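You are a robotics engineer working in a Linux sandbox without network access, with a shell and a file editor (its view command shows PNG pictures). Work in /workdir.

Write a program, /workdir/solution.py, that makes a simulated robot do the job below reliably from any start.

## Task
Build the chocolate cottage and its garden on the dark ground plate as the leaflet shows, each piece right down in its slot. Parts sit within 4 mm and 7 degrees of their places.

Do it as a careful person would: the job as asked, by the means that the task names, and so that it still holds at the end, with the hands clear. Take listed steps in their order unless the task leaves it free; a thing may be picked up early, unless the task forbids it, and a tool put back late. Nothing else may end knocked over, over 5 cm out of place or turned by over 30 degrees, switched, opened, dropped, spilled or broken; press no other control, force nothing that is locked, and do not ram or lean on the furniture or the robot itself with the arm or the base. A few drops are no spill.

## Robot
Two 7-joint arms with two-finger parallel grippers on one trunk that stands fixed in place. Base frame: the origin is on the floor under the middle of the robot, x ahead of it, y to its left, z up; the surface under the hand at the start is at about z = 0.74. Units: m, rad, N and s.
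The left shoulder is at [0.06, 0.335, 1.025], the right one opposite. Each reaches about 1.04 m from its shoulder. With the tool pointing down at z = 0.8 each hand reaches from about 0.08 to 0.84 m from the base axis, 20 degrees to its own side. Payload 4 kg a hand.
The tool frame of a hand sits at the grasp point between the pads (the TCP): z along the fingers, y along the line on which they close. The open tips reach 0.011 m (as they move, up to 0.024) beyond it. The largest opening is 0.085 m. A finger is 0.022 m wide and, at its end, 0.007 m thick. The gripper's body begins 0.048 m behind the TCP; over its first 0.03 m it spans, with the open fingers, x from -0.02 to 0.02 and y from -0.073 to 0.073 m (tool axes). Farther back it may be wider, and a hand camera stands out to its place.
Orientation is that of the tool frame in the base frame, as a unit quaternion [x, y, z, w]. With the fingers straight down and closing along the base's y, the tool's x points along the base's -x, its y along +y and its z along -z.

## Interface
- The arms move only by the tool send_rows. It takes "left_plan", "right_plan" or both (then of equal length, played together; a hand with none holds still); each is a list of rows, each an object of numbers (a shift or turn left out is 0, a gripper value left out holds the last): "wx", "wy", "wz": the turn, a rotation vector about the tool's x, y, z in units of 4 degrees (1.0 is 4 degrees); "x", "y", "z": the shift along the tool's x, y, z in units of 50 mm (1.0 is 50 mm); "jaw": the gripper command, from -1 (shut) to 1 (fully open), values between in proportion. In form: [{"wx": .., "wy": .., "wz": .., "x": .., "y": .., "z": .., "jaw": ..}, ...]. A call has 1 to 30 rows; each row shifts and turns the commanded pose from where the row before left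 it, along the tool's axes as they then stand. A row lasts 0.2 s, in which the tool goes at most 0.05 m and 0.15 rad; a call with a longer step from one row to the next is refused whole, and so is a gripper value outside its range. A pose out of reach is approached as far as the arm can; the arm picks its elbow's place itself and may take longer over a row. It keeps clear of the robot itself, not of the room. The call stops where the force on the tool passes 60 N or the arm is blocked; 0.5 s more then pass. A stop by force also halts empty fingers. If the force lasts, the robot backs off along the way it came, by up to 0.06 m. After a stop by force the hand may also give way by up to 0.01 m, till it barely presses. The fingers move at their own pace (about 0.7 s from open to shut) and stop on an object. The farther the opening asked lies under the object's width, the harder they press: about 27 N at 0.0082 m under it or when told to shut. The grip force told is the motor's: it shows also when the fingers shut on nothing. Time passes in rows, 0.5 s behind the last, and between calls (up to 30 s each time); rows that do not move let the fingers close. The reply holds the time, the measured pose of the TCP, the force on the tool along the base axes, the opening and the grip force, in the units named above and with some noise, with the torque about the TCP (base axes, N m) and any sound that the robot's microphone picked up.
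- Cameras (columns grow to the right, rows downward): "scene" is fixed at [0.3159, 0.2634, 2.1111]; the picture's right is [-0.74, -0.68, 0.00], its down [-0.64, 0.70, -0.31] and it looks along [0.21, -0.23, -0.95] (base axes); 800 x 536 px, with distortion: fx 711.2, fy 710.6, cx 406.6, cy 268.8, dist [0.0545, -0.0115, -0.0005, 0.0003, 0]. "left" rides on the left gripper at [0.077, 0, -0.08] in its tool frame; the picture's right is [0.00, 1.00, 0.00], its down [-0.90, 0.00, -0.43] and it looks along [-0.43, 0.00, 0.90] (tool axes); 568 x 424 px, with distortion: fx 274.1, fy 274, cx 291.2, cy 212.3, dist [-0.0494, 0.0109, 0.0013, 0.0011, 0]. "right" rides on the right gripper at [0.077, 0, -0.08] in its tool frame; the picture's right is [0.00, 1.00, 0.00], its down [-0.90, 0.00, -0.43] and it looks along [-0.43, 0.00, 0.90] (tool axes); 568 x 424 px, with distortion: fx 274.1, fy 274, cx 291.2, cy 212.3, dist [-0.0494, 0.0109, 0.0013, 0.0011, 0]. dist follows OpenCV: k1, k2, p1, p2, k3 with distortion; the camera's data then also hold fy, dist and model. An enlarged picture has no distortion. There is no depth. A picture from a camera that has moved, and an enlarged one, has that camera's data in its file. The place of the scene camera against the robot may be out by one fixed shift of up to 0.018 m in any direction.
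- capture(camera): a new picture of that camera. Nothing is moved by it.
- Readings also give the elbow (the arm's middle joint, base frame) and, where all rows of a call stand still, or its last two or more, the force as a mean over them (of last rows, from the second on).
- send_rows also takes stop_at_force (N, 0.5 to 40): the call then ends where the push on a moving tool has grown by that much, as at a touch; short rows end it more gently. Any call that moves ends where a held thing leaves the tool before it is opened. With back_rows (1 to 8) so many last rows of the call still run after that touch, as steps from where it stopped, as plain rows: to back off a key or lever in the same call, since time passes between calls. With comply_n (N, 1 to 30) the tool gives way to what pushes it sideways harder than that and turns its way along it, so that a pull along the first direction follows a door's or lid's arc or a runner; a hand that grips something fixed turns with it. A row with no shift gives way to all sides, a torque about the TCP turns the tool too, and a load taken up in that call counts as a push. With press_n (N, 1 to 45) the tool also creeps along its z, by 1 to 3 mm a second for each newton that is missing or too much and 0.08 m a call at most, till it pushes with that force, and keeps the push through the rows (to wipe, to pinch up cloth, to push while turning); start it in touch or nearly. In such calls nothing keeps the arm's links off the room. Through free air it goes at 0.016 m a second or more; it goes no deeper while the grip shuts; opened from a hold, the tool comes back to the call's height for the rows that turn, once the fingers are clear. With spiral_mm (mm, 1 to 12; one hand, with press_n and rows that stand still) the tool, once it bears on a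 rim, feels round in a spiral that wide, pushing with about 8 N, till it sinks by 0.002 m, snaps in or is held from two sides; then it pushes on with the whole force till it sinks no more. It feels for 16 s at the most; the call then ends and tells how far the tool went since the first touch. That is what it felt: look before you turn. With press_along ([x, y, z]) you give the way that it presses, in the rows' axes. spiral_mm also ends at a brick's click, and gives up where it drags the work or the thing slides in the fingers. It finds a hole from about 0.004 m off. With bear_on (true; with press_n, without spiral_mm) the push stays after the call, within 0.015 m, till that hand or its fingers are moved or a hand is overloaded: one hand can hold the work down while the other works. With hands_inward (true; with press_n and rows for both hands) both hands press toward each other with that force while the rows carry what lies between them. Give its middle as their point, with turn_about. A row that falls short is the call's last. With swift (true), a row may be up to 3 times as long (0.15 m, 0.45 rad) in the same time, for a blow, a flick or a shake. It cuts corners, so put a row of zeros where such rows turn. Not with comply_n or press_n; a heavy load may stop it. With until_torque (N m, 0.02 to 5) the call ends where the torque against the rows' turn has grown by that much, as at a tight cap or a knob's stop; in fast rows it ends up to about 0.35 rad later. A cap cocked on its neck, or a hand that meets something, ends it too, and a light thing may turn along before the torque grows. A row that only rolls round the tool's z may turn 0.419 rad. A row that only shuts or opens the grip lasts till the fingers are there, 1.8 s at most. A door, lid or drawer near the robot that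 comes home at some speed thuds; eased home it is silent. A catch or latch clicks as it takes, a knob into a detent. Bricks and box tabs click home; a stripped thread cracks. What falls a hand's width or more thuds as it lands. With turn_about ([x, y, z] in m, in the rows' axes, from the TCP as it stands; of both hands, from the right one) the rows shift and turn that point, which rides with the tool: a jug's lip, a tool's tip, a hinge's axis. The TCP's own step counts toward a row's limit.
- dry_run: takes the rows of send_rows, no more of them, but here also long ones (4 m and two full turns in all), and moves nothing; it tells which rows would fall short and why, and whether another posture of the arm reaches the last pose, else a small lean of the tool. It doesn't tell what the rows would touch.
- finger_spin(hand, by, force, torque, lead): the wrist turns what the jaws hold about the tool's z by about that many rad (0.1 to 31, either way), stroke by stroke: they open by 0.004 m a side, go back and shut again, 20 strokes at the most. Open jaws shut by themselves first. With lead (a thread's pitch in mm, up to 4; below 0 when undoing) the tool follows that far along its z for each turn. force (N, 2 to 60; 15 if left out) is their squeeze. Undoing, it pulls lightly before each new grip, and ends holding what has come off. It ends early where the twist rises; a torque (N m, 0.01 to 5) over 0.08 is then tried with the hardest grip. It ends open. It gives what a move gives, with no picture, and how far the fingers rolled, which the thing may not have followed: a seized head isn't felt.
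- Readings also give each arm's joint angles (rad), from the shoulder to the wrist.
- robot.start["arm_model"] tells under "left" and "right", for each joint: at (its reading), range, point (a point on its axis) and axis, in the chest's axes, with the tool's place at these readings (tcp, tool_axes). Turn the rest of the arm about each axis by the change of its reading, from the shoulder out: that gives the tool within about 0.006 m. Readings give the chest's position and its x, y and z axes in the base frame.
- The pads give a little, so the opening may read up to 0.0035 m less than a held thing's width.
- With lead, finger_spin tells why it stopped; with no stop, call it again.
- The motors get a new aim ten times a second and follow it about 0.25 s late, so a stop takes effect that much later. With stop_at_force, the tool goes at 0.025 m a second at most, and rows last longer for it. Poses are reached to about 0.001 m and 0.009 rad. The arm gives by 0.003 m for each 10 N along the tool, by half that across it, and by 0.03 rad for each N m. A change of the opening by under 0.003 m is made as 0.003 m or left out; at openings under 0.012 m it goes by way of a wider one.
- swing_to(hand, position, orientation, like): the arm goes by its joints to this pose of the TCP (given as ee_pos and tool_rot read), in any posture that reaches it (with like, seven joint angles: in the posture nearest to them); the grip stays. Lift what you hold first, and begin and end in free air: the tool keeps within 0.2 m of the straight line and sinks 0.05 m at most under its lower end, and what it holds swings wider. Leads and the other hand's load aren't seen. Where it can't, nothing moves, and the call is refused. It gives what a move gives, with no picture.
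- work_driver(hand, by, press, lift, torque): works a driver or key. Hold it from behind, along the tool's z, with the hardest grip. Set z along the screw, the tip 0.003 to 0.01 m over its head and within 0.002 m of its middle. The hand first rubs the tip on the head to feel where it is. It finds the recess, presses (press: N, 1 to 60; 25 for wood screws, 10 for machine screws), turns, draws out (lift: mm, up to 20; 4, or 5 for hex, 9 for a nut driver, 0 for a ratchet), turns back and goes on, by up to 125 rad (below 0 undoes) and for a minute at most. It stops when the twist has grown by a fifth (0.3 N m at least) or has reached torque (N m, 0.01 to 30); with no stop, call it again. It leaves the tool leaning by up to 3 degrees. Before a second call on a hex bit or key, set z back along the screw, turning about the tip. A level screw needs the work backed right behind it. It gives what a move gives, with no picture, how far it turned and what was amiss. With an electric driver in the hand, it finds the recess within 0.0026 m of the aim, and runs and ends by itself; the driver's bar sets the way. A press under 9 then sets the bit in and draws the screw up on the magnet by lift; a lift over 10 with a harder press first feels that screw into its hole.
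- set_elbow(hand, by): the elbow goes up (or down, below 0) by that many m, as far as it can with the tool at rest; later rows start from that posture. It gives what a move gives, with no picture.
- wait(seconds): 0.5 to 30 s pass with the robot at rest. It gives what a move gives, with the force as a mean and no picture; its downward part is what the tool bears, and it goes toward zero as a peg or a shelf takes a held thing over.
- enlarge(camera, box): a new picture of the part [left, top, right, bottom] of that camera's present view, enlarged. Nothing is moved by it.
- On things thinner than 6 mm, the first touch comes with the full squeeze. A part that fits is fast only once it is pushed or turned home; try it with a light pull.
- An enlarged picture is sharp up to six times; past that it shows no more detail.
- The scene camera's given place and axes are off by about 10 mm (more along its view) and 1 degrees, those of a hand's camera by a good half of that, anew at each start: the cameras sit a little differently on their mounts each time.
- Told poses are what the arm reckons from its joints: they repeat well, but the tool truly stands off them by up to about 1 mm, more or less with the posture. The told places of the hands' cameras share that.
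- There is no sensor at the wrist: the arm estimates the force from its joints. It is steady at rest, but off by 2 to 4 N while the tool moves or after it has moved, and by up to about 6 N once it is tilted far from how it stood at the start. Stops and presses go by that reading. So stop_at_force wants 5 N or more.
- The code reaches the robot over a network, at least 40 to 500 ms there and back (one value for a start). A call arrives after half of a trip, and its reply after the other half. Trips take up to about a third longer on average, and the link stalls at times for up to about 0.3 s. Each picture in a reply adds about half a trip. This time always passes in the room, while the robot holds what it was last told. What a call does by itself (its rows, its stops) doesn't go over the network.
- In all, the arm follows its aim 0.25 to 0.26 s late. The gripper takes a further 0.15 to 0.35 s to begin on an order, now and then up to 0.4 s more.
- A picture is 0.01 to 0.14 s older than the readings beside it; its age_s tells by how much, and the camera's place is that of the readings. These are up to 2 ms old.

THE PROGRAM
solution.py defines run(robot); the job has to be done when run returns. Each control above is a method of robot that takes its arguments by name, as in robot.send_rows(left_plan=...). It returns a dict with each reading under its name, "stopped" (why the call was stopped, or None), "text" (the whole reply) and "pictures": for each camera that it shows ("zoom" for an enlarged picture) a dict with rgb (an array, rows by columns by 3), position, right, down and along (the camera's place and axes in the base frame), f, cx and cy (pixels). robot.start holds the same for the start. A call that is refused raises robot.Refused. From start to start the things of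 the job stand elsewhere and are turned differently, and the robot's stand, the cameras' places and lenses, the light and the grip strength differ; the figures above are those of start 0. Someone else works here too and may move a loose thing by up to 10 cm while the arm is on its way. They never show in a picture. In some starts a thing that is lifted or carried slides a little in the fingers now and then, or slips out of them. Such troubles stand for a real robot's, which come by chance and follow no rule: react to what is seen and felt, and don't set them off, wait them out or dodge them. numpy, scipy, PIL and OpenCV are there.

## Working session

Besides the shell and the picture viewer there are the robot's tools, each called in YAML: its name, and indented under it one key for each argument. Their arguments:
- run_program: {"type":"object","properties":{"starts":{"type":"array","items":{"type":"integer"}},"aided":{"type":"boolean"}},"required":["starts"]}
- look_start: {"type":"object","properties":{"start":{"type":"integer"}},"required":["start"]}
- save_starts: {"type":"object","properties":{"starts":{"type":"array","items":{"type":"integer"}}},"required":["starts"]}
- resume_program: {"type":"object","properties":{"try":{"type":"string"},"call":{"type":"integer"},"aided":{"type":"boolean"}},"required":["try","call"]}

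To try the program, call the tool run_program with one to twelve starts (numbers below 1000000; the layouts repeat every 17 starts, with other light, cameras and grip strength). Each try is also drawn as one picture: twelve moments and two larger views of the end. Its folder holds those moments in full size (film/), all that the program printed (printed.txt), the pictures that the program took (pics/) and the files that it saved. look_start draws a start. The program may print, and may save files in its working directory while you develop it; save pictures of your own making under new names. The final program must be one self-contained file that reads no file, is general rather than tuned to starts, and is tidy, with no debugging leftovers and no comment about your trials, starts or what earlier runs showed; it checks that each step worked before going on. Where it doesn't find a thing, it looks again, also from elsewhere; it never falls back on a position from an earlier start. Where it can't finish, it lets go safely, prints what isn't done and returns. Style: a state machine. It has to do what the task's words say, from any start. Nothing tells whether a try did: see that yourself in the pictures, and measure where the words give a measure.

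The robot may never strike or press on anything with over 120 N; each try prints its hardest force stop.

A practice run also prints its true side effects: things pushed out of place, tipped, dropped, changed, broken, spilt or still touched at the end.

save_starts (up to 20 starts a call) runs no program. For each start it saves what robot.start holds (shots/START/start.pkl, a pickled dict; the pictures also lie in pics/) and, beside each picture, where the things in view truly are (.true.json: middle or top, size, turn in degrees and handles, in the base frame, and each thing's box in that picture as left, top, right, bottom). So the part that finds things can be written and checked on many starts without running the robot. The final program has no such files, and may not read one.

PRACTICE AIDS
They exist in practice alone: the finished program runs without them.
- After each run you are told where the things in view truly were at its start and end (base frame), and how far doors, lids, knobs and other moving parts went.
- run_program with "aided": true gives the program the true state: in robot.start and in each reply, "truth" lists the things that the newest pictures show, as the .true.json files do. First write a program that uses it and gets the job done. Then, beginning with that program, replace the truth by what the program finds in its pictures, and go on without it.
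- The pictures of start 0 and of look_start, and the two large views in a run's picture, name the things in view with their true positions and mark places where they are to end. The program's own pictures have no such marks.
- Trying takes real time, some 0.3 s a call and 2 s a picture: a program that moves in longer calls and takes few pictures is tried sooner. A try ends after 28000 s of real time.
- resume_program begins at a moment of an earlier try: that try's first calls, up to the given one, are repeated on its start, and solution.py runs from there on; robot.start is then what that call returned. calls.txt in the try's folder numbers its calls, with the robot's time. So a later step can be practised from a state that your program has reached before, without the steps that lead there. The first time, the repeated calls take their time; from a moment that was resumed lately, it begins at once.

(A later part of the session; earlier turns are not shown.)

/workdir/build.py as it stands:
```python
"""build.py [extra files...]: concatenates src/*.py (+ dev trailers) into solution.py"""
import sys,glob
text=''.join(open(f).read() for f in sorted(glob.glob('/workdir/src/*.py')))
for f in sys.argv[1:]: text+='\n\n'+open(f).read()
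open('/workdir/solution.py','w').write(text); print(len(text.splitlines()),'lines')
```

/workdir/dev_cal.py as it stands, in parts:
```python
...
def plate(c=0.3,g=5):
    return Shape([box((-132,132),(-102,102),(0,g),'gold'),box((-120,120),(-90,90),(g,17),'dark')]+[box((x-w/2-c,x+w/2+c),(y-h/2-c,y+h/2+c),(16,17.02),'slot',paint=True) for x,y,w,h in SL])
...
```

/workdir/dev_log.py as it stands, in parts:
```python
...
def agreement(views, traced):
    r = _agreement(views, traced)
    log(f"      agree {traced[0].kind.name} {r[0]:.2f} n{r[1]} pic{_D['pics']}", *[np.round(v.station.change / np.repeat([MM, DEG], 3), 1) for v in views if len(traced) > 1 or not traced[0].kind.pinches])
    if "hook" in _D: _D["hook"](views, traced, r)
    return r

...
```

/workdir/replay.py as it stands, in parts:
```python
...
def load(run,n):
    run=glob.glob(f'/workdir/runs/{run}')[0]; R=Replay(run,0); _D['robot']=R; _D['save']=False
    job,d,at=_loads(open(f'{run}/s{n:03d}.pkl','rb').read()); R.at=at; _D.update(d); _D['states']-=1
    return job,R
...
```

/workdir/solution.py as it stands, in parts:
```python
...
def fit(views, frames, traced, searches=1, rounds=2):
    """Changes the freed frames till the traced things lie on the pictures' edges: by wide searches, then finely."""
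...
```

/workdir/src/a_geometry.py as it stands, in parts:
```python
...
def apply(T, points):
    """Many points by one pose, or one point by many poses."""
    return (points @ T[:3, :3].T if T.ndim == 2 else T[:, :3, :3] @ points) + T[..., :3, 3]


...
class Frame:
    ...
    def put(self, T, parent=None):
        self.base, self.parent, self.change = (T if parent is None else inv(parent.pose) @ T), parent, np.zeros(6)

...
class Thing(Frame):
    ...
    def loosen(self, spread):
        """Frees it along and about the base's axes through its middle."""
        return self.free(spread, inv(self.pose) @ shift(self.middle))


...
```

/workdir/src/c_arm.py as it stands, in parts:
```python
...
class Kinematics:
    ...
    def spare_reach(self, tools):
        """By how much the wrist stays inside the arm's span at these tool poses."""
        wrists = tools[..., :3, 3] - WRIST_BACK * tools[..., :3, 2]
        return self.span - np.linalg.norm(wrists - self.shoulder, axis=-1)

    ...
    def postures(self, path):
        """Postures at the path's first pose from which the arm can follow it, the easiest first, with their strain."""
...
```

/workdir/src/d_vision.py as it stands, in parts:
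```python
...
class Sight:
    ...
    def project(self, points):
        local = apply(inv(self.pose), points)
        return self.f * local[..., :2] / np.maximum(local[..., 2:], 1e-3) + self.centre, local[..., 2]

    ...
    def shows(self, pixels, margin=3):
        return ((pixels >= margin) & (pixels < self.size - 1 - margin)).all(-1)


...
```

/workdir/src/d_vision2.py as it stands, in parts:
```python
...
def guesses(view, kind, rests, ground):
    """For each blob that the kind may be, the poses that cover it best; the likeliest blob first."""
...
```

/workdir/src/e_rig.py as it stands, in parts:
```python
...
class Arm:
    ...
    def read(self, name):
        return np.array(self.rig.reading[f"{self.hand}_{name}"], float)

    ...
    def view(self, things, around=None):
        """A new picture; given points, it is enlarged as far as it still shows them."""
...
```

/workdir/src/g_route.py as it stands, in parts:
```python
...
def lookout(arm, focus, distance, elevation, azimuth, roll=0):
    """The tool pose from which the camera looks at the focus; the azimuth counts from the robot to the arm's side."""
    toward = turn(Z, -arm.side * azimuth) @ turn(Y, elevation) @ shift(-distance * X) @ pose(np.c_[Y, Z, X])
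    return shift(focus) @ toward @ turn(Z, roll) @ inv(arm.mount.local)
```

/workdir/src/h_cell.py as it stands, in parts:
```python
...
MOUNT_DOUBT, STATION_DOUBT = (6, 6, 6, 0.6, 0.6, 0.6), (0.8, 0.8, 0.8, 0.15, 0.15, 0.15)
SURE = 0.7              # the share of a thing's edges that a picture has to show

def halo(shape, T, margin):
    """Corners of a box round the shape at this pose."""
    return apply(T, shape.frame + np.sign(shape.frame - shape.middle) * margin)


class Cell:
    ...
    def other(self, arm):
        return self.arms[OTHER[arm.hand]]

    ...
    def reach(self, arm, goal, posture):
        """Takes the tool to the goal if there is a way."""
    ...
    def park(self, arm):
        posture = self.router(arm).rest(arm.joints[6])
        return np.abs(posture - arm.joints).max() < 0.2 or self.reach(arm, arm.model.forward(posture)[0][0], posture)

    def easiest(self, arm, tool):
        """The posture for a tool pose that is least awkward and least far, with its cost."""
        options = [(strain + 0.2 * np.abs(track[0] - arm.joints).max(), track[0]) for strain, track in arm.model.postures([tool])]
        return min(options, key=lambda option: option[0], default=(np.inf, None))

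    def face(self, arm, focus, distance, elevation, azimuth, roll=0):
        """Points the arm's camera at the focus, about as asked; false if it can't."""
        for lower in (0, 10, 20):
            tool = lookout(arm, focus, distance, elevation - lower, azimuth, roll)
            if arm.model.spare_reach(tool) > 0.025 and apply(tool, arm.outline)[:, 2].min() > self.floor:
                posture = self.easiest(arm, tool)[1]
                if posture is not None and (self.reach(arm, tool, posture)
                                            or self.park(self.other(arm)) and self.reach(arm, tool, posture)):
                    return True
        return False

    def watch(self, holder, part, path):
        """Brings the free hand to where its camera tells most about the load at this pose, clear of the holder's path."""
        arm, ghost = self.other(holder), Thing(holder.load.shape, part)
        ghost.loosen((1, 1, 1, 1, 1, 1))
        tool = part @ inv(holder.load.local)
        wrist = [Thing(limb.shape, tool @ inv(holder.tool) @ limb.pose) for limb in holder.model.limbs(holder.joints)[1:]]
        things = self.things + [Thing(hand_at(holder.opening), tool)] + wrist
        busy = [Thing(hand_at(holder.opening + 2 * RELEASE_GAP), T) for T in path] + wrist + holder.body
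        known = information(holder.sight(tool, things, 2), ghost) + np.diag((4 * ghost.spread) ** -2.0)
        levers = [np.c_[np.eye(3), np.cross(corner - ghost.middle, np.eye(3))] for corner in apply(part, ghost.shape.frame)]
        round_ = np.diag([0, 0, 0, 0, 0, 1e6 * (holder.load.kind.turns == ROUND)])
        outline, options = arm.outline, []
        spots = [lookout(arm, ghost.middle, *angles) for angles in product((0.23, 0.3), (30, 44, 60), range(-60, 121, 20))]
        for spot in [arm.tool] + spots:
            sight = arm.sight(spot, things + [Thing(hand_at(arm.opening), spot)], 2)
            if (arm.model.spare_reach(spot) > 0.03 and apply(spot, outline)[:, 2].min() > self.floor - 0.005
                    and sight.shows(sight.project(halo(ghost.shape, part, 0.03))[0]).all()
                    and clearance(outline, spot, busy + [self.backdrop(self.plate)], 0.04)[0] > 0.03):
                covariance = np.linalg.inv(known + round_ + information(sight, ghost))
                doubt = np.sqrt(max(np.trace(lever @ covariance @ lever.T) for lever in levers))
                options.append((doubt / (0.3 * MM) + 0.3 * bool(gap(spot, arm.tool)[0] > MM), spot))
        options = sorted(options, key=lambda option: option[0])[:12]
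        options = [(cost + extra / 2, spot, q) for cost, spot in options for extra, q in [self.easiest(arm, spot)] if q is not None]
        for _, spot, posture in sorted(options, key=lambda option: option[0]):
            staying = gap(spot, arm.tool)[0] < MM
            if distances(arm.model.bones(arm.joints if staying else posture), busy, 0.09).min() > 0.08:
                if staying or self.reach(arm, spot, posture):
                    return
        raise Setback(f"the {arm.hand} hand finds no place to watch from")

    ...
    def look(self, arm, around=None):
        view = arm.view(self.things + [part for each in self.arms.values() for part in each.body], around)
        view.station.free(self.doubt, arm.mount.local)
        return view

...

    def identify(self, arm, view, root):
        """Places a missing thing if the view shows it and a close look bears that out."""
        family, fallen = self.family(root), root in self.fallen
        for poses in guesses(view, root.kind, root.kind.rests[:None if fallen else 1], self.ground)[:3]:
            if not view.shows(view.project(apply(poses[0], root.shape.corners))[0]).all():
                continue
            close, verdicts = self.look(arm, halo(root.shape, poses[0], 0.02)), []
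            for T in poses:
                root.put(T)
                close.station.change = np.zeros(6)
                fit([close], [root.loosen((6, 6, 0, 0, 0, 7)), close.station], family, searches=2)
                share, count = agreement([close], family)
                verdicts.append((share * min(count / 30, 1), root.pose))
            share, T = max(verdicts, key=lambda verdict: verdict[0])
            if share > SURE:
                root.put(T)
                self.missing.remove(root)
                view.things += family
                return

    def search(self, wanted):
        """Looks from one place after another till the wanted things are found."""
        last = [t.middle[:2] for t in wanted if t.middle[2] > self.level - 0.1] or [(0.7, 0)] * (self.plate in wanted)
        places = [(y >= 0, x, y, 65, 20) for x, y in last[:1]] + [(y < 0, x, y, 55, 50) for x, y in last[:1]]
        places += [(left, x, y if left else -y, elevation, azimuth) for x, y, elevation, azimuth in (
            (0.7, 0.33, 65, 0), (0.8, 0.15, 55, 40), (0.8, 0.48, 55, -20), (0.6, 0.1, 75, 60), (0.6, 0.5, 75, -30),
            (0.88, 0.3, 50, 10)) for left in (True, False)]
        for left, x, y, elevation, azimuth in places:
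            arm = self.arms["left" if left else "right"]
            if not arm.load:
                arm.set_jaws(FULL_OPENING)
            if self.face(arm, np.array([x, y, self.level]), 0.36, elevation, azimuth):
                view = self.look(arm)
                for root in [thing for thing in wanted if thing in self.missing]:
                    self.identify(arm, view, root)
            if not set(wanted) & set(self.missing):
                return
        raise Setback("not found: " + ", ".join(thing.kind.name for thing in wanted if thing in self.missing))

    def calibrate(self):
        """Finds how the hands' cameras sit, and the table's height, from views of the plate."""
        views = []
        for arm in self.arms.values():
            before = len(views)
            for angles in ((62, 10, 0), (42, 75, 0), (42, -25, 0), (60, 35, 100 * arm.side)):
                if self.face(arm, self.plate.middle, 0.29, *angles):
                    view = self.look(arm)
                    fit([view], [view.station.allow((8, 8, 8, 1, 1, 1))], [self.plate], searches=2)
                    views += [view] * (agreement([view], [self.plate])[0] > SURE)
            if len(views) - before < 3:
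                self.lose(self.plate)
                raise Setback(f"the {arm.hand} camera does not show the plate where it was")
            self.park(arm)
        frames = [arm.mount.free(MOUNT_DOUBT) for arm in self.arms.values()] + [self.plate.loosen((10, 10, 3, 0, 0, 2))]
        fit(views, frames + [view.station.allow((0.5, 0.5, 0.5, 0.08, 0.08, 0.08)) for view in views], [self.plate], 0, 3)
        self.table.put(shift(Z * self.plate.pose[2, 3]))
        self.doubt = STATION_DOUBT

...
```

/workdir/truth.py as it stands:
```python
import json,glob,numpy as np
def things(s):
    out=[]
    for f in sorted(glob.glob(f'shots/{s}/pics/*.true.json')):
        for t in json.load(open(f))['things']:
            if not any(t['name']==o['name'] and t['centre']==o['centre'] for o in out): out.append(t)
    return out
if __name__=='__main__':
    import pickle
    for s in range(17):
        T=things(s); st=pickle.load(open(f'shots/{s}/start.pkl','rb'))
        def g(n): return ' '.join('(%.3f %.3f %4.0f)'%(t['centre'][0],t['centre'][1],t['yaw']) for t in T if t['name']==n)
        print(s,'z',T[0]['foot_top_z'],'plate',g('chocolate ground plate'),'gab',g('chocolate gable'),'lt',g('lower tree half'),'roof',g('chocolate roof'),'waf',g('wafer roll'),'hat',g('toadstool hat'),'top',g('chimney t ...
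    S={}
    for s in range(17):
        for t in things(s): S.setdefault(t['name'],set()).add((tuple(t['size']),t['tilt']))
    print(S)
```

```bash
cd /workdir; cat dev_ident.py; cat dev_plan.py; ls runs; cat runs/009_start0/log.txt | cut -c1-200 | head -80; cat mont.py
```

```text
"""For every wide picture of the survey: the verdicts on each kind, using the wide picture and any later zoom from the same place."""
import sys; A=sys.argv[1:]; sys.argv=['x']
exec(open('/workdir/replay.py').read().split("if __name__")[0])
from dev_plan import layout
for run in A:
    job,R=load(run,3); cell=job.cell; _D['out']=open('/dev/null','w'); true=layout(int(run.split('start')[1])%17)
    pics=[(c,R.picture(list(r['pictures'].values())[0]),i) for i,(c,r) in enumerate(R.replies) if c in('capture','enlarge')]
    roots=[t for t in cell.inventory if t.parent is None and t.kind is not PLATE]
    for k,(c,p,i) in enumerate(pics[:50]):
        if c!='capture' or k<8: continue
        R.at=i; cell.rig.reading=R.last(); arm=min(cell.arms.values(),key=lambda a:np.linalg.norm(a.tool[:3,3]-p['position']))
        mk=lambda q,th:View(q,Frame(camera_pose(q)@inv(arm.nominal)).free(STATION_DOUBT,arm.mount.local),arm.mount,th)
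        base=[cell.plate]+[x for a in cell.arms.values() for x in a.body]
        zooms=[q for c2,q,_ in pics[k+1:k+8] if c2=='enlarge' and np.linalg.norm(q['position']-p['position'])<0.002]
        view=mk(p,base); txt=''
        for kind in (HOUSE_RACK,GARDEN_RACK,ROOF,WAFER,HAT,POT):
            root=[t for t in roots if t.kind is kind][0]; fam=cell.family(root)
            for poses in guesses(view,kind,kind.rests[:1],lambda s:cell.level)[:3]:
                if not view.shows(view.project(apply(poses[0],root.shape.corners))[0]).all(): continue
                vs=[mk(q,base) for q in zooms]; vs=[v for v in vs if v.shows(v.project(apply(poses[0],root.shape.corners))[0]).all()]
                close=max(vs+[mk(p,base)],key=lambda v:v.f); ver=[]
                for T in poses:
                    root.put(T); close.station.change=np.zeros(6)
                    fit([close],[root.loosen((6,6,0,0,0,7)),close.station],fam,searches=2); sh,n=agreement([close],fam); ver.append((sh*min(n/30,1),n,root.middle))
                sh,n,m=max(ver,key=lambda v:v[0]); d=min(np.linalg.norm(m-t.middle) for t in true if t.kind.name==kind.name)
                txt+=f" {'+' if d<0.02 else '-'}{kind.name.split()[0][:5]}:{sh:.2f}"+('' if close.f>300 else 'w')
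        print(run,k+1,txt)
import glob,pickle,time,sys
exec(''.join(open(f).read() for f in sorted(glob.glob('/workdir/src/[abcef]_*.py'))))
from truth import things as truth
np.set_printoptions(precision=2,suppress=True,linewidth=160)
# hat / pot places read off the top-down mosaics (pixel in tile)
HP={0:((157,134),(106,136)),1:((149,149),(113,146)),2:((144,111),(116,75)),3:((148,140),(175,146)),4:((162,141),(155,95)),5:((190,121),(127,112)),6:((177,86),(126,139)),7:((140,149),(136,70)),8:((167,130),(141,88)),9:((155,129),(132,129)),10:((141,118),(152,78)),11:((174,130),(143,116)),12:((162,103),(124,73)),13:((190,117),(153,113)),14:((171,115),(164,82)),15:((178,129),(144,94)),16:((190,108),(129,71))}
def layout(s):
    T=truth(s); g=lambda n:[t for t in T if t['name']==n]; P=lambda t:shift([t['centre'][0],t['centre'][1],0.74])@turn(Z,t['yaw'])
    plate=Thing(PLATE.shape,P(g('chocolate ground plate')[0]),kind=PLATE); out=[plate]
    gab=min(g('chocolate gable'),key=lambda t:t['centre'][0]) if len(g('chocolate gable'))==2 else None
    hr=P(gab)@standing(55,-25,0) if gab else P(g('chocolate chimney')[0])@standing(-65,-60,0)
    lt=g('lower tree half'); gr=P(lt[0])@standing(40,-50,0) if lt else P(g('upper tree half')[0])@standing(-50,-50,0)
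    for k,M in ((HOUSE_RACK,hr),(GARDEN_RACK,gr)):
        r=Thing(k.shape,M,kind=k); out.append(r)
        out+=[Thing(c.shape,standing(x,y,RACK_FLOOR),r,c) for c,x,y in RACKS[k]]
    out+=[Thing(ROOF.shape,P(t),kind=ROOF) for t in g('chocolate roof')]
    w=g('wafer roll'); w=P(w[0]) if w else shift([0.7,-0.5,0.74])@turn(Z,-90)
    out.append(Thing(WAFER.shape,w@standing(0,0,5.5)@turn(X,90),kind=WAFER))
    for k,(u,v) in zip((HAT,POT),HP[s%17]): out.append(Thing(k.shape,shift([1.15-v*0.0025,0.6-u*0.0025,0.74]),kind=k))
    return out
def start(s): return pickle.load(open(f'/workdir/shots/{s}/start.pkl','rb'))
if __name__=='__main__':
    for k in (GABLE,WALL,DOOR,CHIMNEY,ROOF,FENCE,LOWER_TREE,UPPER_TREE,STALK,POT,HAT,WAFER):
        t=time.time(); print(k.name,len(grips_of(k).costs),round(time.time()-t,1),end='; ')
    print(len(hand_at(0.02).skin))
    table=Thing(Shape([box((400,1300),(-800,800),(-40,0),'table')]),shift(Z*0.74))
    for s in map(int,sys.argv[1:]):
        class Rb: start=start(s)
        rig=Rig(Rb); arms={h:Arm(rig,h) for h in HANDS}; W=layout(s); plate=W[0]; done={}
        for st in leaflet_steps():
            t=time.time()
            piece=min([x for x in W if x.kind is st.kind and x not in done.values()],key=lambda x:x.middle[0]); G=grips_of(st.kind)
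            seat=raised(plate.pose@st.seat,st.let_go*MM); env=[x for x in W if x is not piece]+[table]
            def rise(T):
                top=max(x.corners[:,2].max() for x in env[:-1]+[plate] if np.linalg.norm((x.middle-T[:3,3])[:2])<0.13 or x is plate)
                return max(0.04,top+0.02-apply(T,st.kind.shape.corners)[:,2].min())
            V={h:(Visit(arms[h],st.kind,G,piece.pose,env,PICK_GAP,max(0.08,rise(piece.pose))),Visit(arms[h],st.kind,G,seat,env,RELEASE_GAP,rise(seat))) for h in HANDS}
            t1=time.time()-t
            (c,g),h=min(((cheapest_grip(G.costs,V[h]),h) for h in HANDS),key=lambda e:e[0][0])
            def d(v,g):
                w=v.way(g); T=w.part@w.grip; return 'tilt %2.0f camz %4.1f spare %3.0f back %2.0f room %.1f'%(np.degrees(np.arccos(-T[2,2])),T[2,0],1000*v.model.spare_reach(raised(T,w.rise)),w.back*1000,1000*clearance(hand_at(G.widths[g]+2*v.gap).skin,T,env,.01)[0])
            if g is not None: txt=f'{h[0]} {c:.1f} w{G.widths[g]*1000:.0f} g{G.costs[g]:.1f} tip {apply(G.tools[g],Z*tip_reach(G.widths[g]))*1000} | {d(V[h][0],g)} | {d(V[h][1],g)}'
            else: txt='NO DIRECT'
            if c>5:
                (c2,p),h=min(((cheapest_pass(st.kind,arms,h,G,G.costs,[V[h][0]],V[OTHER[h]][1],env),h) for h in HANDS),key=lambda e:e[0][0])
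                txt+=f'\n      PASS {h[0]} {c2:.1f} '+(f'w{G.widths[p.give]*1000:.0f} {G.widths[p.take]*1000:.0f} {d(V[h][0],p.give)} | {d(V[OTHER[h]][1],p.take)} {p.part[:3,3]}' if p else 'NONE')
            print(s,f'{st.name:16s}{t1:.1f}/{time.time()-t:.1f}s',txt)
            piece.put(raised(seat,-st.let_go*MM),plate); done[st.name]=piece
002_start0
003_start0
004_start0
005_start0
006_start0
007_start0
007_start17
008_start0
008_start17
008_start34
009_start0
009_start1
009_start3
== 1 SURVEY [back gable] call 0 t 0 cpu 1
   1 swing l n0  [629.6  26.2 985.8] F [-0.  1.  0.] open 85.3 0.1 t 3  dq 0.06
      agree ground plate 0.45 n325 pic2 [ 2.3  3.  -8.2  0.3 -0.2 -0.2]
      agree ground plate 0.99 n331 pic2 [ 2.   3.4 -8.9  0.3 -0.1 -0.2]
      agree ground plate 0.44 n327 pic2 [ 3.4  2.9 -8.4  0.3 -0.2 -0.1]
      agree ground plate 0.99 n331 pic2 [ 3.2  3.3 -9.1  0.3 -0.1 -0.1]
   4 swing l n0  [637.8 -56.8 915.6] F [0. 1. 0.] open 85.3 0.0 t 7  dq 0.03
      agree ground plate 1.00 n247 pic3 [ 1.2  2.1 -9.5  0.1 -0.  -0.2]
   6 send_ l n2  [596.6 -27.5 915.7] F [-0.  1.  0.] open 85.3 0.0 t 8  
   7 swing l n0  [692.6  37.9 898.7] F [-2.  0. -0.] open 85.3 0.0 t 23  dq 0.10
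      agree ground plate 1.00 n231 pic4 [ 1.6  1.8 -9.1  0.1 -0.1 -0.2]
   9 swing r n0  [ 399.8 -400.  1019.9] F [ 1. -0.  1.] open 85.3 0.1 t 25  dq 0.00
   10 send_ l n3  [647.5  59.3 949.2] F [-0. -0.  1.] open 85.3 0.0 t 27  
   11 swing l n0  [580.  -87.7 948.8] F [ 0. -0. -0.] open 85.3 0.0 t 39  dq 0.03
   12 send_ l n3  [ 618.6 -119.   897.6] F [0. 0. 1.] open 85.3 0.0 t 41  
      agree ground plate 1.00 n236 pic5 [ 0.8  2.1 -9.3  0.1 -0.1 -0.2]
   14 swing l n0  [ 399.8  399.7 1020.1] F [ 0.  0. -1.] open 85.3 0.1 t 46  dq 0.01
   15 swing r n0  [666.9 -80.7 927. ] F [-0. -1. -0.] open 85.3 0.2 t 51  dq 0.03
      agree ground plate 0.97 n271 pic6 [ 3.  -5.3  6.2  0.4 -0.9  0.3]
   17 swing r n0  [ 691.5 -181.3  897.4] F [-1.  2. -0.] open 85.3 0.0 t 65  dq 0.03
      agree ground plate 0.99 n233 pic7 [ 2.4 -5.3  6.5  0.3 -0.8  0.4]
   19 send_ r n3  [ 642.3 -193.2  947.8] F [-1.  1. -2.] open 85.3 0.1 t 67  
   20 send_ r n3  [ 593.4 -204.7  997.9] F [ 1.  2. -2.] open 85.3 0.2 t 68  
   21 swing r n0  [619.2 -23.1 898. ] F [-1.  0. -1.] open 85.3 0.0 t 78  dq 0.07
      agree ground plate 1.00 n260 pic8 [ 2.7 -5.7  5.7  0.3 -1.   0.3]
   23 swing r n0  [ 400.3 -399.6 1019.8] F [-0.  1. -0.] open 85.3 0.0 t 83  dq 0.01
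   24 swing l n0  [627.7 329.6 977.1] F [-1. -1. -0.] open 85.3 0.1 t 87  dq 0.02
      agree house rack 0.29 n472 pic10 [-0.  -0.2  0.5 -0.   0.   0. ]
      agree house rack 0.79 n409 pic10 [-0.   0.5 -0.9 -0.1  0.1  0. ]
      agree house rack 0.29 n472 pic10 [ 0.  -0.2  0.5 -0.   0.   0. ]
      agree house rack 0.79 n407 pic10 [ 0.   0.5 -0.9 -0.1  0.1  0. ]
      agree chimney top 0.40 n62 pic11
      agree chimney top 0.00 n0 pic12
      agree chimney top 0.00 n0 pic13
   30 swing r n0  [ 627.7 -329.4  992.9] F [-1. -0.  2.] open 85.3 0.1 t 95  dq 0.03
      agree garden rack 0.30 n334 pic15 [ 0.  -0.3  0.7  0.  -0.  -0. ]
      agree garden rack 0.63 n291 pic15 [ 0.   0.1 -0.2  0.   0.   0. ]
      agree garden rack 0.29 n334 pic15 [ 0.  -0.3  0.7  0.  -0.  -0. ]
      agree garden rack 0.63 n291 pic15 [ 0.   0.1 -0.2  0.   0.   0. ]
      agree roof 0.91 n135 pic16
      agree roof 0.72 n165 pic16
      agree roof 0.91 n135 pic16
      agree roof 0.73 n165 pic16
      agree roof 0.93 n151 pic17
      agree roof 0.61 n187 pic17
      agree roof 0.93 n151 pic17
      agree roof 0.61 n187 pic17
      agree wafer roll 0.54 n82 pic18
   36 swing l n0  [713.8 222.6 960.4] F [0. 0. 1.] open 85.3 0.1 t 115  dq 0.05
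      agree toadstool hat 0.97 n36 pic20
      agree chimney top 0.54 n71 pic21
      agree chimney top 0.56 n55 pic22
      agree chimney top 0.38 n58 pic23
   42 swing r n0  [ 711.  -223.9  976.8] F [-0.  1. -1.] open 85.3 0.1 t 132  dq 0.03
      agree chimney top 0.37 n43 pic25
   45 swing l n0  [694.  441.5 960.5] F [ 0. -1.  0.] open 85.3 0.0 t 149  dq 0.04
      agree chimney top 0.38 n63 pic27
      agree chimney top 0.00 n0 pic28
   49 swing r n0  [ 691.1 -440.1  977.4] F [ 0.  0. -0.] open 85.3 0.0 t 165  dq 0.06
      agree wafer roll 0.58 n84 pic30
   52 swing l n0  [584.1 126.9 985.4] F [ 1. -0. -1.] open 85.3 0.1 t 181  dq 0.03
      agree chimney top 0.38 n64 pic32
      agree chimney top 0.00 n0 pic33
      agree chimney top 0.00 n0 pic34
   57 swing r n0  [ 586.2 -123.7 1002.5] F [-0.  1.  0.] open 85.3 0.1 t 198  dq 0.03
   59 swing l n0  [573.8 484.7 985.5] F [-1. -0.  0.] open 85.3 0.1 t 214  dq 0.04
      agree chimney top 0.43 n56 pic37
      agree chimney top 0.00 n0 pic38
   63 swing r n0  [ 576.4 -485.5 1002.2] F [-1.  1. -0.] open 85.3 0.1 t 230  dq 0.04
      agree garden rack 0.29 n318 pic40 [ 0.  -0.1  0.5  0.  -0.1 -0. ]
      agree garden rack 0.68 n315 pic40 [ 0.  -0.1  0.3  0.1 -0.  -0. ]
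      agree garden rack 0.29 n318 pic40 [ 0.  -0.1  0.5  0.  -0.1 -0. ]
      agree garden rack 0.68 n315 pic40 [ 0.  -0.   0.3  0.1 -0.  -0. ]
      agree wafer roll 0.66 n87 pic41
   67 swing l n0  [750.4 322.9 949.2] F [-2.  0.  1.] open 85.3 0.1 t 235  dq 0.06
      agree chimney top 0.54 n72 pic43
      agree chimney top 0.44 n62 pic44
      agree chimney top 0.69 n58 pic45
   72 swing r n0  [ 745.9 -323.3  965.2] F [-2.  1. -0.] open 85.3 0.1 t 239  dq 0.07
      agree chimney top 0.22 n59 pic47
import sys, cv2, numpy as np
def mont(ims, cols, out, scale=1.0, labels=None):
    ims=[cv2.imread(i) if isinstance(i,str) else i for i in ims]
    h=max(i.shape[0] for i in ims); w=max(i.shape[1] for i in ims)
    rows=(len(ims)+cols-1)//cols
    M=np.zeros((rows*h,cols*w,3),np.uint8)
    for k,i in enumerate(ims):
        r,c=divmod(k,cols); M[r*h:r*h+i.shape[0],c*w:c*w+i.shape[1]]=i
        if labels: cv2.putText(M,str(labels[k]),(c*w+5,r*h+22),0,0.7,(0,255,255),2)
    if scale!=1: M=cv2.resize(M,None,fx=scale,fy=scale,interpolation=cv2.INTER_AREA if scale<1 else cv2.INTER_CUBIC)
    cv2.imwrite(out,M)
if __name__=="__main__":
    mont(sys.argv[4:],int(sys.argv[2]),sys.argv[1],float(sys.argv[3]),[a.split('/')[-1][:12] for a in sys.argv[4:]])
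```

View /workdir/start0/pics/000_scene.png

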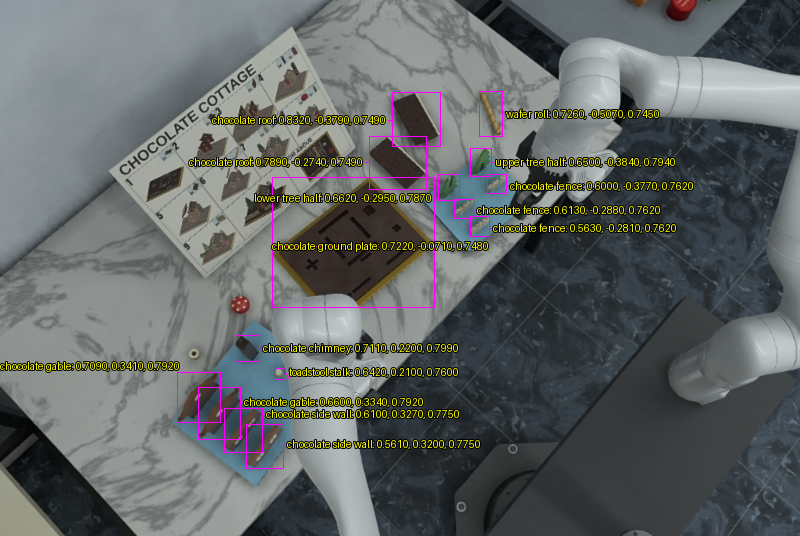

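```bash
cd /workdir; cat > /tmp/t1.py <<'E'
import sys; sys.argv=['x']
exec(open('/workdir/replay.py').read().split("if __name__")[0])
job,R=load('009_start0',1); cell=job.cell
for h,arm in cell.arms.items():
  for px,py in ((0.66,-0.02),(0.735,-0.075)):
    print(h,px)
    for el,az in ((62,10),(42,75),(42,-25),(60,35),(55,70),(55,-20)):
        txt=''
        for roll in (0,60,120,180,240,300):
            t=lookout(arm,np.array([px,py,0.75]),0.29,el,az,roll)
            ps=arm.model.postures([t]) if arm.model.spare_reach(t)>0.025 else []
            low=apply(t,arm.outline)[:,2].min()-0.88
            txt+=f' | {roll}: '+(f's{ps[0][0]:.1f} w{ps[0][1][0][6]:+.1f} l{low*1000:+3.0f}' if ps else '      --      ')
        print('  ',el,az,txt)
E
python3 /tmp/t1.py
```

```text
left 0.66
   62 10  | 0: s0.5 w+2.4 l+38 | 60: s1.6 w-2.7 l+10 | 120: s1.3 w-2.6 l -8 | 180: s0.8 w-2.5 l +2 | 240: s0.1 w-1.0 l -9 | 300: s0.0 w+1.3 l+10
   42 75  | 0: s0.0 w-2.4 l +6 | 60: s0.3 w-2.7 l-34 | 120: s0.2 w+2.4 l-64 | 180: s0.2 w+2.5 l-67 | 240: s0.5 w+2.6 l-64 | 300: s0.4 w-2.7 l-34
   42 -25  | 0: s0.8 w+1.3 l +6 | 60:       --       | 120:       --       | 180: s1.8 w-2.5 l-67 | 240: s1.1 w-1.8 l-64 | 300: s0.7 w-0.3 l-34
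   60 35  | 0: s0.7 w+2.8 l+36 | 60: s1.0 w-2.6 l +6 | 120: s1.3 w+0.3 l-13 | 180: s0.5 w-2.0 l -2 | 240: s0.2 w+0.5 l-13 | 300: s0.0 w+2.3 l +6
   55 70  | 0: s0.4 w-2.6 l+29 | 60: s0.0 w-2.6 l -3 | 120: s0.2 w-2.4 l-26 | 180: s0.0 w+2.5 l-13 | 240: s0.0 w+2.5 l-26 | 300: s1.1 w+2.8 l -4
   55 -20  | 0: s0.6 w+1.6 l+29 | 60:       --       | 120: s1.9 w-2.6 l-26 | 180: s1.3 w-2.4 l-13 | 240: s0.7 w-1.7 l-26 | 300: s0.3 w+0.3 l -4
left 0.735
   62 10  | 0:       --       | 60:       --       | 120: s1.0 w-2.5 l -8 | 180: s0.8 w-2.2 l +2 | 240: s0.0 w-0.6 l -9 | 300: s0.1 w+1.5 l+10
   42 75  | 0: s0.1 w-2.5 l +6 | 60: s0.0 w-2.5 l-34 | 120: s0.0 w+2.3 l-64 | 180: s0.2 w+2.5 l-67 | 240:       --       | 300:       --      
   42 -25  | 0: s1.2 w+1.7 l +6 | 60:       --       | 120:       --       | 180: s1.9 w-2.2 l-67 | 240: s1.1 w-1.6 l-64 | 300: s0.8 w-0.0 l-34
   60 35  | 0:       --       | 60: s1.1 w-2.6 l +6 | 120: s0.9 w-2.6 l-13 | 180: s0.0 w-2.0 l -2 | 240: s0.2 w+0.9 l-13 | 300: s0.2 w+2.2 l +6
   55 70  | 0:       --       | 60: s0.1 w-2.4 l -3 | 120: s0.7 w-2.5 l-26 | 180: s0.0 w+2.2 l-13 | 240: s0.3 w+2.4 l-26 | 300:       --      
   55 -20  | 0:       --       | 60:       --       | 120:       --       | 180: s1.4 w-2.2 l-13 | 240: s0.8 w-1.4 l-26 | 300: s0.4 w+0.5 l -4
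right 0.66
   62 10  | 0: s0.3 w+2.3 l+38 | 60: s0.0 w+1.7 l +9 | 120: s0.2 w-0.9 l -8 | 180: s0.8 w-2.5 l +2 | 240: s1.2 w-2.6 l -9 | 300: s1.5 w-2.6 l +9
   42 75  | 0: s0.0 w-2.4 l +6 | 60: s0.2 w-2.6 l-34 | 120: s0.5 w+2.6 l-63 | 180: s0.2 w+2.5 l-67 | 240: s0.2 w+2.4 l-64 | 300: s0.1 w-2.6 l-35
   42 -25  | 0: s0.6 w+1.3 l +6 | 60: s0.6 w-0.4 l-34 | 120: s1.1 w-1.8 l-63 | 180: s1.7 w-2.6 l-67 | 240: s2.4 w-2.7 l-64 | 300: s1.8 w+2.6 l-35
   60 35  | 0: s0.5 w+2.7 l+35 | 60: s0.0 w+2.2 l +6 | 120: s0.3 w+0.6 l-13 | 180: s0.7 w-1.9 l -2 | 240: s1.3 w+0.3 l-14 | 300: s0.9 w-2.5 l +5
   55 70  | 0: s0.2 w-2.6 l+29 | 60: s1.1 w+2.9 l -4 | 120: s0.1 w+2.5 l-26 | 180: s0.0 w+2.3 l-13 | 240: s0.2 w-2.2 l-26 | 300: s0.0 w-2.4 l -4
   55 -20  | 0: s0.5 w+1.6 l+29 | 60: s0.2 w+0.3 l -4 | 120: s0.7 w-1.7 l-26 | 180: s1.2 w-2.5 l-13 | 240: s1.7 w-2.6 l-26 | 300:       --      
right 0.735
   62 10  | 0: s0.5 w+2.6 l+38 | 60: s0.0 w+1.9 l +9 | 120: s0.2 w-0.4 l -8 | 180: s0.4 w-2.4 l +2 | 240: s0.8 w-2.7 l -9 | 300: s1.2 w-2.6 l +9
   42 75  | 0: s0.0 w-2.2 l +6 | 60:       --       | 120:       --       | 180: s0.2 w+2.4 l-67 | 240: s0.0 w+2.1 l-64 | 300: s0.1 w-2.1 l-35
   42 -25  | 0: s0.4 w+1.4 l +6 | 60: s0.4 w-0.2 l-34 | 120: s0.7 w-1.7 l-63 | 180: s1.5 w-2.6 l-67 | 240: s2.2 w-2.6 l-64 | 300: s1.7 w+2.6 l-35
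   60 35  | 0: s1.0 w-2.7 l+35 | 60: s0.0 w+2.5 l +6 | 120: s0.0 w+2.4 l-13 | 180: s0.2 w-1.6 l -2 | 240: s0.9 w+0.4 l-14 | 300: s0.7 w-2.6 l +5
   55 70  | 0: s0.0 w-2.5 l+29 | 60:       --       | 120:       --       | 180: s0.0 w+2.1 l-13 | 240: s0.5 w+2.0 l-26 | 300: s0.0 w-2.2 l -4
   55 -20  | 0: s0.4 w+1.9 l+29 | 60: s0.0 w+0.6 l -4 | 120: s0.4 w-1.6 l-26 | 180: s1.0 w-2.5 l-13 | 240: s1.6 w-2.6 l-26 | 300:       --      
```

```bash
cd /workdir; python3 - <<'E'
import re
p='src/h_cell.py'; s=open(p).read()
old=s[s.index("    def face("):s.index("    def watch(")]
new='''    def face(self, arm, focus, distance, elevation, azimuth, rolls=(0, 60, -60)):
        """Points the arm's camera at the focus, about as asked; false if it can't."""
        options, outline = [], arm.outline
        for lower, roll in product((0, 10, 20), rolls):
            tools = [lookout(arm, focus, distance + more, elevation - lower, azimuth, roll) for more in (0, 0.025, 0.05)]
            for tool in [tool for tool in tools if apply(tool, outline)[:, 2].min() > self.floor][:1]:
                cost, posture = self.easiest(arm, tool) if arm.model.spare_reach(tool) > 0.025 else (np.inf, None)
                options += [(cost + lower / 10 + 0.4 * bool(roll), tool, posture)] * (posture is not None)
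        return any(self.reach(arm, tool, posture) or self.park(self.other(arm)) and self.reach(arm, tool, posture)
                   for _, tool, posture in sorted(options, key=lambda option: option[0])[:3])

'''
s=s.replace(old,new)
s=s.replace('''for angles in ((62, 10, 0), (42, 75, 0), (42, -25, 0), (60, 35, 100 * arm.side)):
                if self.face(arm, self.plate.middle, 0.29, *angles):''','''for elevation, azimuth, roll in ((62, 10, 0), (42, -25, 0), (62, 10, -115), (42, 75, 0)):
                if self.face(arm, self.plate.middle, 0.29, elevation, azimuth, [roll * arm.side]):''')
old=s[s.index("    def identify("):s.index("    def search(")]
new='''    def identify(self, arm, view, root):
        """Places a missing thing if the view shows it and a close look bears that out."""
        family, fallen = self.family(root), root in self.fallen
        for poses in guesses(view, root.kind, root.kind.rests[:None if fallen else 1], self.ground)[:3]:
            if not view.shows(view.project(apply(poses[0], root.shape.corners))[0]).all():
                continue
            close, verdicts = self.look(arm, halo(root.shape, poses[0], 0.02)), []
            for T in poses:
                root.put(T)
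                close.station.change = np.zeros(6)
                fit([close], [root.loosen((6, 6, 0, 0, 0, 7)), close.station], family, searches=2)
                share, count = agreement([close], family)
                verdicts.append((share * min(count / 20, 1), root.pose))
            share, T = max(verdicts, key=lambda verdict: verdict[0])
            if share > CERTAIN:
                root.put(T)
                self.missing.remove(root)
                view.things += family
                return

'''
s=s.replace(old,new)
s=s.replace("SURE = 0.7              # the share of a thing's edges that a picture has to show","SURE, CERTAIN = 0.7, 0.88       # the share of its edges that a thing has to show to be found again, or at first")
open(p,'w').write(s)
E
cat /tmp/stop.py; python3 build.py dev_log.py /tmp/stop.py
```

```text
STOP_AT = lambda job: len(job.placed) >= 2 or job.setbacks>1
2031 lines
```

run_program:
  starts: [0,1,3]
  aided: true

```text
start 0: the program ran to its end; ended at 187 s after 85 calls; force stops 0; side effects: ct gable1 is still touched; picture: runs/010_start0/film.png
truly, at the start (base frame, m): chocolate ground plate middle [0.722, -0.071, 0.748], turned -95.0 degrees; chocolate gable middle [0.709, 0.341, 0.792], turned -82.0 degrees; chocolate gable middle [0.66, 0.334, 0.792], turned -82.0 degrees; chocolate side wall middle [0.61, 0.327, 0.775], turned -82.0 degrees; chocolate side wall middle [0.561, 0.32, 0.775], turned -82.0 degrees; pink chocolate door middle [0.578, 0.201, 0.77], turned -82.0 degrees; chocolate chimney middle [0.711, 0.22, 0.799], turned -82.0 degrees; toadstool stalk middle [0.642, 0.21, 0.76], turned -82.0 degrees; lower tree half middle [0.662, -0.295, 0.787], turned -98.0 degrees;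 upper tree half middle [0.65, -0.384, 0.794], turned -98.0 degrees; chocolate fence middle [0.613, -0.288, 0.762], turned -98.0 degrees; chocolate fence middle [0.6, -0.377, 0.762], turned -98.0 degrees; chocolate fence middle [0.563, -0.281, 0.762], turned -98.0 degrees; chocolate roof middle [0.789, -0.274, 0.749], turned -93.0 degrees; chocolate roof middle [0.832, -0.379, 0.749], turned -111.0 degrees; wafer roll middle [0.726, -0.507, 0.745], turned -119.0 degrees
truly, at the end (base frame, m): chocolate ground plate middle [0.722, -0.071, 0.748], turned -95.0 degrees; chocolate gable middle [0.709, 0.341, 0.792], turned -82.0 degrees; chocolate gable middle [0.789, -0.083, 0.808], turned -96.0 degrees; chocolate side wall middle [0.61, 0.327, 0.775], turned -82.0 degrees; chocolate side wall middle [0.561, 0.32, 0.775], turned -82.0 degrees; pink chocolate door middle [0.578, 0.201, 0.77], turned -82.0 degrees; chocolate chimney middle [0.711, 0.22, 0.799], turned -82.0 degrees; toadstool stalk middle [0.642, 0.21, 0.76], turned -82.0 degrees; lower tree half middle [0.662, -0.295, 0.787], turned -98.0 degrees; upper tree half middle [0.65, -0.384, 0.794], turned -98.0 degrees; chocolate fence middle [0.613, -0.288, 0.762], turned -98.0 degrees; chocolate fence middle [0.6, -0.377, 0.762], turned -98.0 degrees; chocolate fence middle [0.563, -0.281, 0.762], turned -98.0 degrees; chocolate roof middle [0.789, -0.274, 0.749], turned -93.0 degrees; chocolate roof middle [0.832, -0.379, 0.749], turned -111.0 degrees; wafer roll middle [0.726, -0.507, 0.745], turned -119.0 degrees
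Traceback (most recent call last):
  File "solution.py", line 2025, in run
    job.run()
    ~~~~~~~^^
  File "solution.py", line 1635, in run
    self.state = getattr(self, self.state.name.lower())()
                 ~~~~~~~~~~~~~~~~~~~~~~~~~~~~~~~~~~~~~~^^
  File "solution.py", line 1992, in wrapped
    nxt = method(self)
  File "solution.py", line 1808, in align
    arm.go(*[raised(arm.tool, gate - height)] * (height < gate - MM), target, pace=3 * MM)
            ~~~~~~~~~~~~~~~~~~~~~~~~~~~~~~~~~~^~~~~~~~~~~~~~~~~~~~~~
TypeError: can't multiply sequence by non-int of type 'numpy.bool'

END t 186.0 calls 85 pics 29 cpu 21

start 1: the program ran to its end; ended at 222 s after 87 calls; force stops 0; side effects: ct gable1 is still touched; picture: runs/010_start1/film.png
truly, at the start (base frame, m): chocolate ground plate middle [0.705, -0.03, 0.748], turned -64.0 degrees; chocolate gable middle [0.7, 0.329, 0.792], turned -93.0 degrees; chocolate gable middle [0.65, 0.331, 0.792], turned -93.0 degrees; chocolate side wall middle [0.6, 0.334, 0.775], turned -93.0 degrees; chocolate side wall middle [0.55, 0.337, 0.775], turned -93.0 degrees; pink chocolate door middle [0.543, 0.217, 0.77], turned -93.0 degrees; chocolate chimney middle [0.678, 0.21, 0.799], turned -93.0 degrees; toadstool stalk middle [0.608, 0.214, 0.76], turned -93.0 degrees; lower tree half middle [0.677, -0.336, 0.787], turned -97.0 degrees; upper tree half middle [0.665, -0.426, 0.794], turned -97.0 degrees; chocolate fence middle [0.627, -0.33, 0.762], turned -97.0 degrees; chocolate fence middle [0.616, -0.419, 0.762], turned -97.0 degrees; chocolate fence middle [0.578, -0.324, 0.762], turned -97.0 degrees; chocolate roof middle [0.83, -0.28, 0.749], turned -86.0 degrees; chocolate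 roof middle [0.87, -0.384, 0.749], turned -97.0 degrees; wafer roll middle [0.785, -0.482, 0.745], turned -90.0 degrees
truly, at the end (base frame, m): chocolate ground plate middle [0.705, -0.03, 0.748], turned -64.0 degrees; chocolate gable middle [0.7, 0.329, 0.792], turned -93.0 degrees; chocolate gable middle [0.769, -0.007, 0.808], turned -64.0 degrees; chocolate side wall middle [0.6, 0.334, 0.775], turned -93.0 degrees; chocolate side wall middle [0.55, 0.337, 0.775], turned -93.0 degrees; chocolate chimney middle [0.678, 0.21, 0.799], turned -93.0 degrees; toadstool stalk middle [0.608, 0.214, 0.76], turned -93.0 degrees; lower tree half middle [0.677, -0.336, 0.787], turned -97.0 degrees; upper tree half middle [0.665, -0.426, 0.794], turned -97.0 degrees; chocolate fence middle [0.627, -0.33, 0.762], turned -97.0 degrees; chocolate fence middle [0.616, -0.419, 0.762], turned -97.0 degrees; chocolate fence middle [0.578, -0.324, 0.762], turned -97.0 degrees; chocolate roof middle [0.83, -0.28, 0.749], turned -86.0 degrees; chocolate roof middle [0.87, -0.384, 0.749], turned -97.0 degrees; wafer roll middle [0.785, -0.482, 0.745], turned -90.0 degrees; chimney top middle [0.785, 0.319, 0.749], turned -68.0 degrees
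Setback in SURVEY: not found: house rack
Traceback (most recent call last):
  File "solution.py", line 2025, in run
    job.run()
    ~~~~~~~^^
  File "solution.py", line 1635, in run
    self.state = getattr(self, self.state.name.lower())()
                 ~~~~~~~~~~~~~~~~~~~~~~~~~~~~~~~~~~~~~~^^
  File "solution.py", line 1992, in wrapped
    nxt = method(self)
  File "solution.py", line 1808, in align
    arm.go(*[raised(arm.tool, gate - height)] * (height < gate - MM), target, pace=3 * MM)
            ~~~~~~~~~~~~~~~~~~~~~~~~~~~~~~~~~~^~~~~~~~~~~~~~~~~~~~~~
TypeError: can't multiply sequence by non-int of type 'numpy.bool'

END t 221.5 calls 87 pics 39 cpu 21

start 3: the program ran to its end; ended at 188 s after 87 calls; force stops 0; side effects: ct gable1 is still touched; picture: runs/010_start3/film.png
truly, at the start (base frame, m): chocolate ground plate middle [0.733, -0.051, 0.748], turned -79.0 degrees; chocolate gable middle [0.687, 0.321, 0.792], turned -86.0 degrees; chocolate gable middle [0.637, 0.318, 0.792], turned -86.0 degrees; chocolate side wall middle [0.587, 0.314, 0.775], turned -86.0 degrees; chocolate side wall middle [0.537, 0.31, 0.775], turned -86.0 degrees; pink chocolate door middle [0.546, 0.191, 0.77], turned -86.0 degrees; chocolate chimney middle [0.681, 0.201, 0.799], turned -86.0 degrees; toadstool stalk middle [0.611, 0.195, 0.76], turned -86.0 degrees; lower tree half middle [0.65, -0.273, 0.787], turned -81.0 degrees; upper tree half middle [0.665, -0.362, 0.794], turned -81.0 degrees; chocolate fence middle [0.601, -0.281, 0.762], turned -81.0 degrees; chocolate fence middle [0.616, -0.37, 0.762], turned -81.0 degrees; chocolate fence middle [0.552, -0.289, 0.762], turned -81.0 degrees; chocolate roof middle [0.778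, -0.278, 0.749], turned -100.0 degrees; chocolate roof middle [0.792, -0.383, 0.749], turned -92.0 degrees; wafer roll middle [0.692, -0.506, 0.745], turned -71.0 degrees
truly, at the end (base frame, m): chocolate ground plate middle [0.733, -0.051, 0.748], turned -79.0 degrees; chocolate gable middle [0.687, 0.321, 0.792], turned -86.0 degrees; chocolate gable middle [0.802, -0.042, 0.808], turned -78.0 degrees; chocolate side wall middle [0.587, 0.314, 0.775], turned -86.0 degrees; chocolate side wall middle [0.537, 0.31, 0.775], turned -86.0 degrees; pink chocolate door middle [0.546, 0.191, 0.77], turned -86.0 degrees; chocolate chimney middle [0.681, 0.201, 0.799], turned -86.0 degrees; toadstool stalk middle [0.611, 0.195, 0.76], turned -86.0 degrees; lower tree half middle [0.65, -0.273, 0.787], turned -81.0 degrees; upper tree half middle [0.665, -0.362, 0.794], turned -81.0 degrees; chocolate fence middle [0.601, -0.281, 0.762], turned -81.0 degrees; chocolate fence middle [0.616, -0.37, 0.762], turned -81.0 degrees; chocolate roof middle [0.778, -0.278, 0.749], turned -100.0 degrees; chocolate roof middle [0.792, -0.383, 0.749], turned -92.0 degrees; wafer roll middle [0.692, -0.506, 0.745], turned -71.0 degrees; chimney top middle [0.761, 0.158, 0.749], turned -60.0 degrees
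Setback in SURVEY: not found: house rack
Traceback (most recent call last):
  File "solution.py", line 2025, in run
    job.run()
    ~~~~~~~^^
  File "solution.py", line 1635, in run
    self.state = getattr(self, self.state.name.lower())()
                 ~~~~~~~~~~~~~~~~~~~~~~~~~~~~~~~~~~~~~~^^
  File "solution.py", line 1992, in wrapped
    nxt = method(self)
  File "solution.py", line 1808, in align
    arm.go(*[raised(arm.tool, gate - height)] * (height < gate - MM), target, pace=3 * MM)
            ~~~~~~~~~~~~~~~~~~~~~~~~~~~~~~~~~~^~~~~~~~~~~~~~~~~~~~~~
TypeError: can't multiply sequence by non-int of type 'numpy.bool'

END t 187.3 calls 87 pics 39 cpu 20
```

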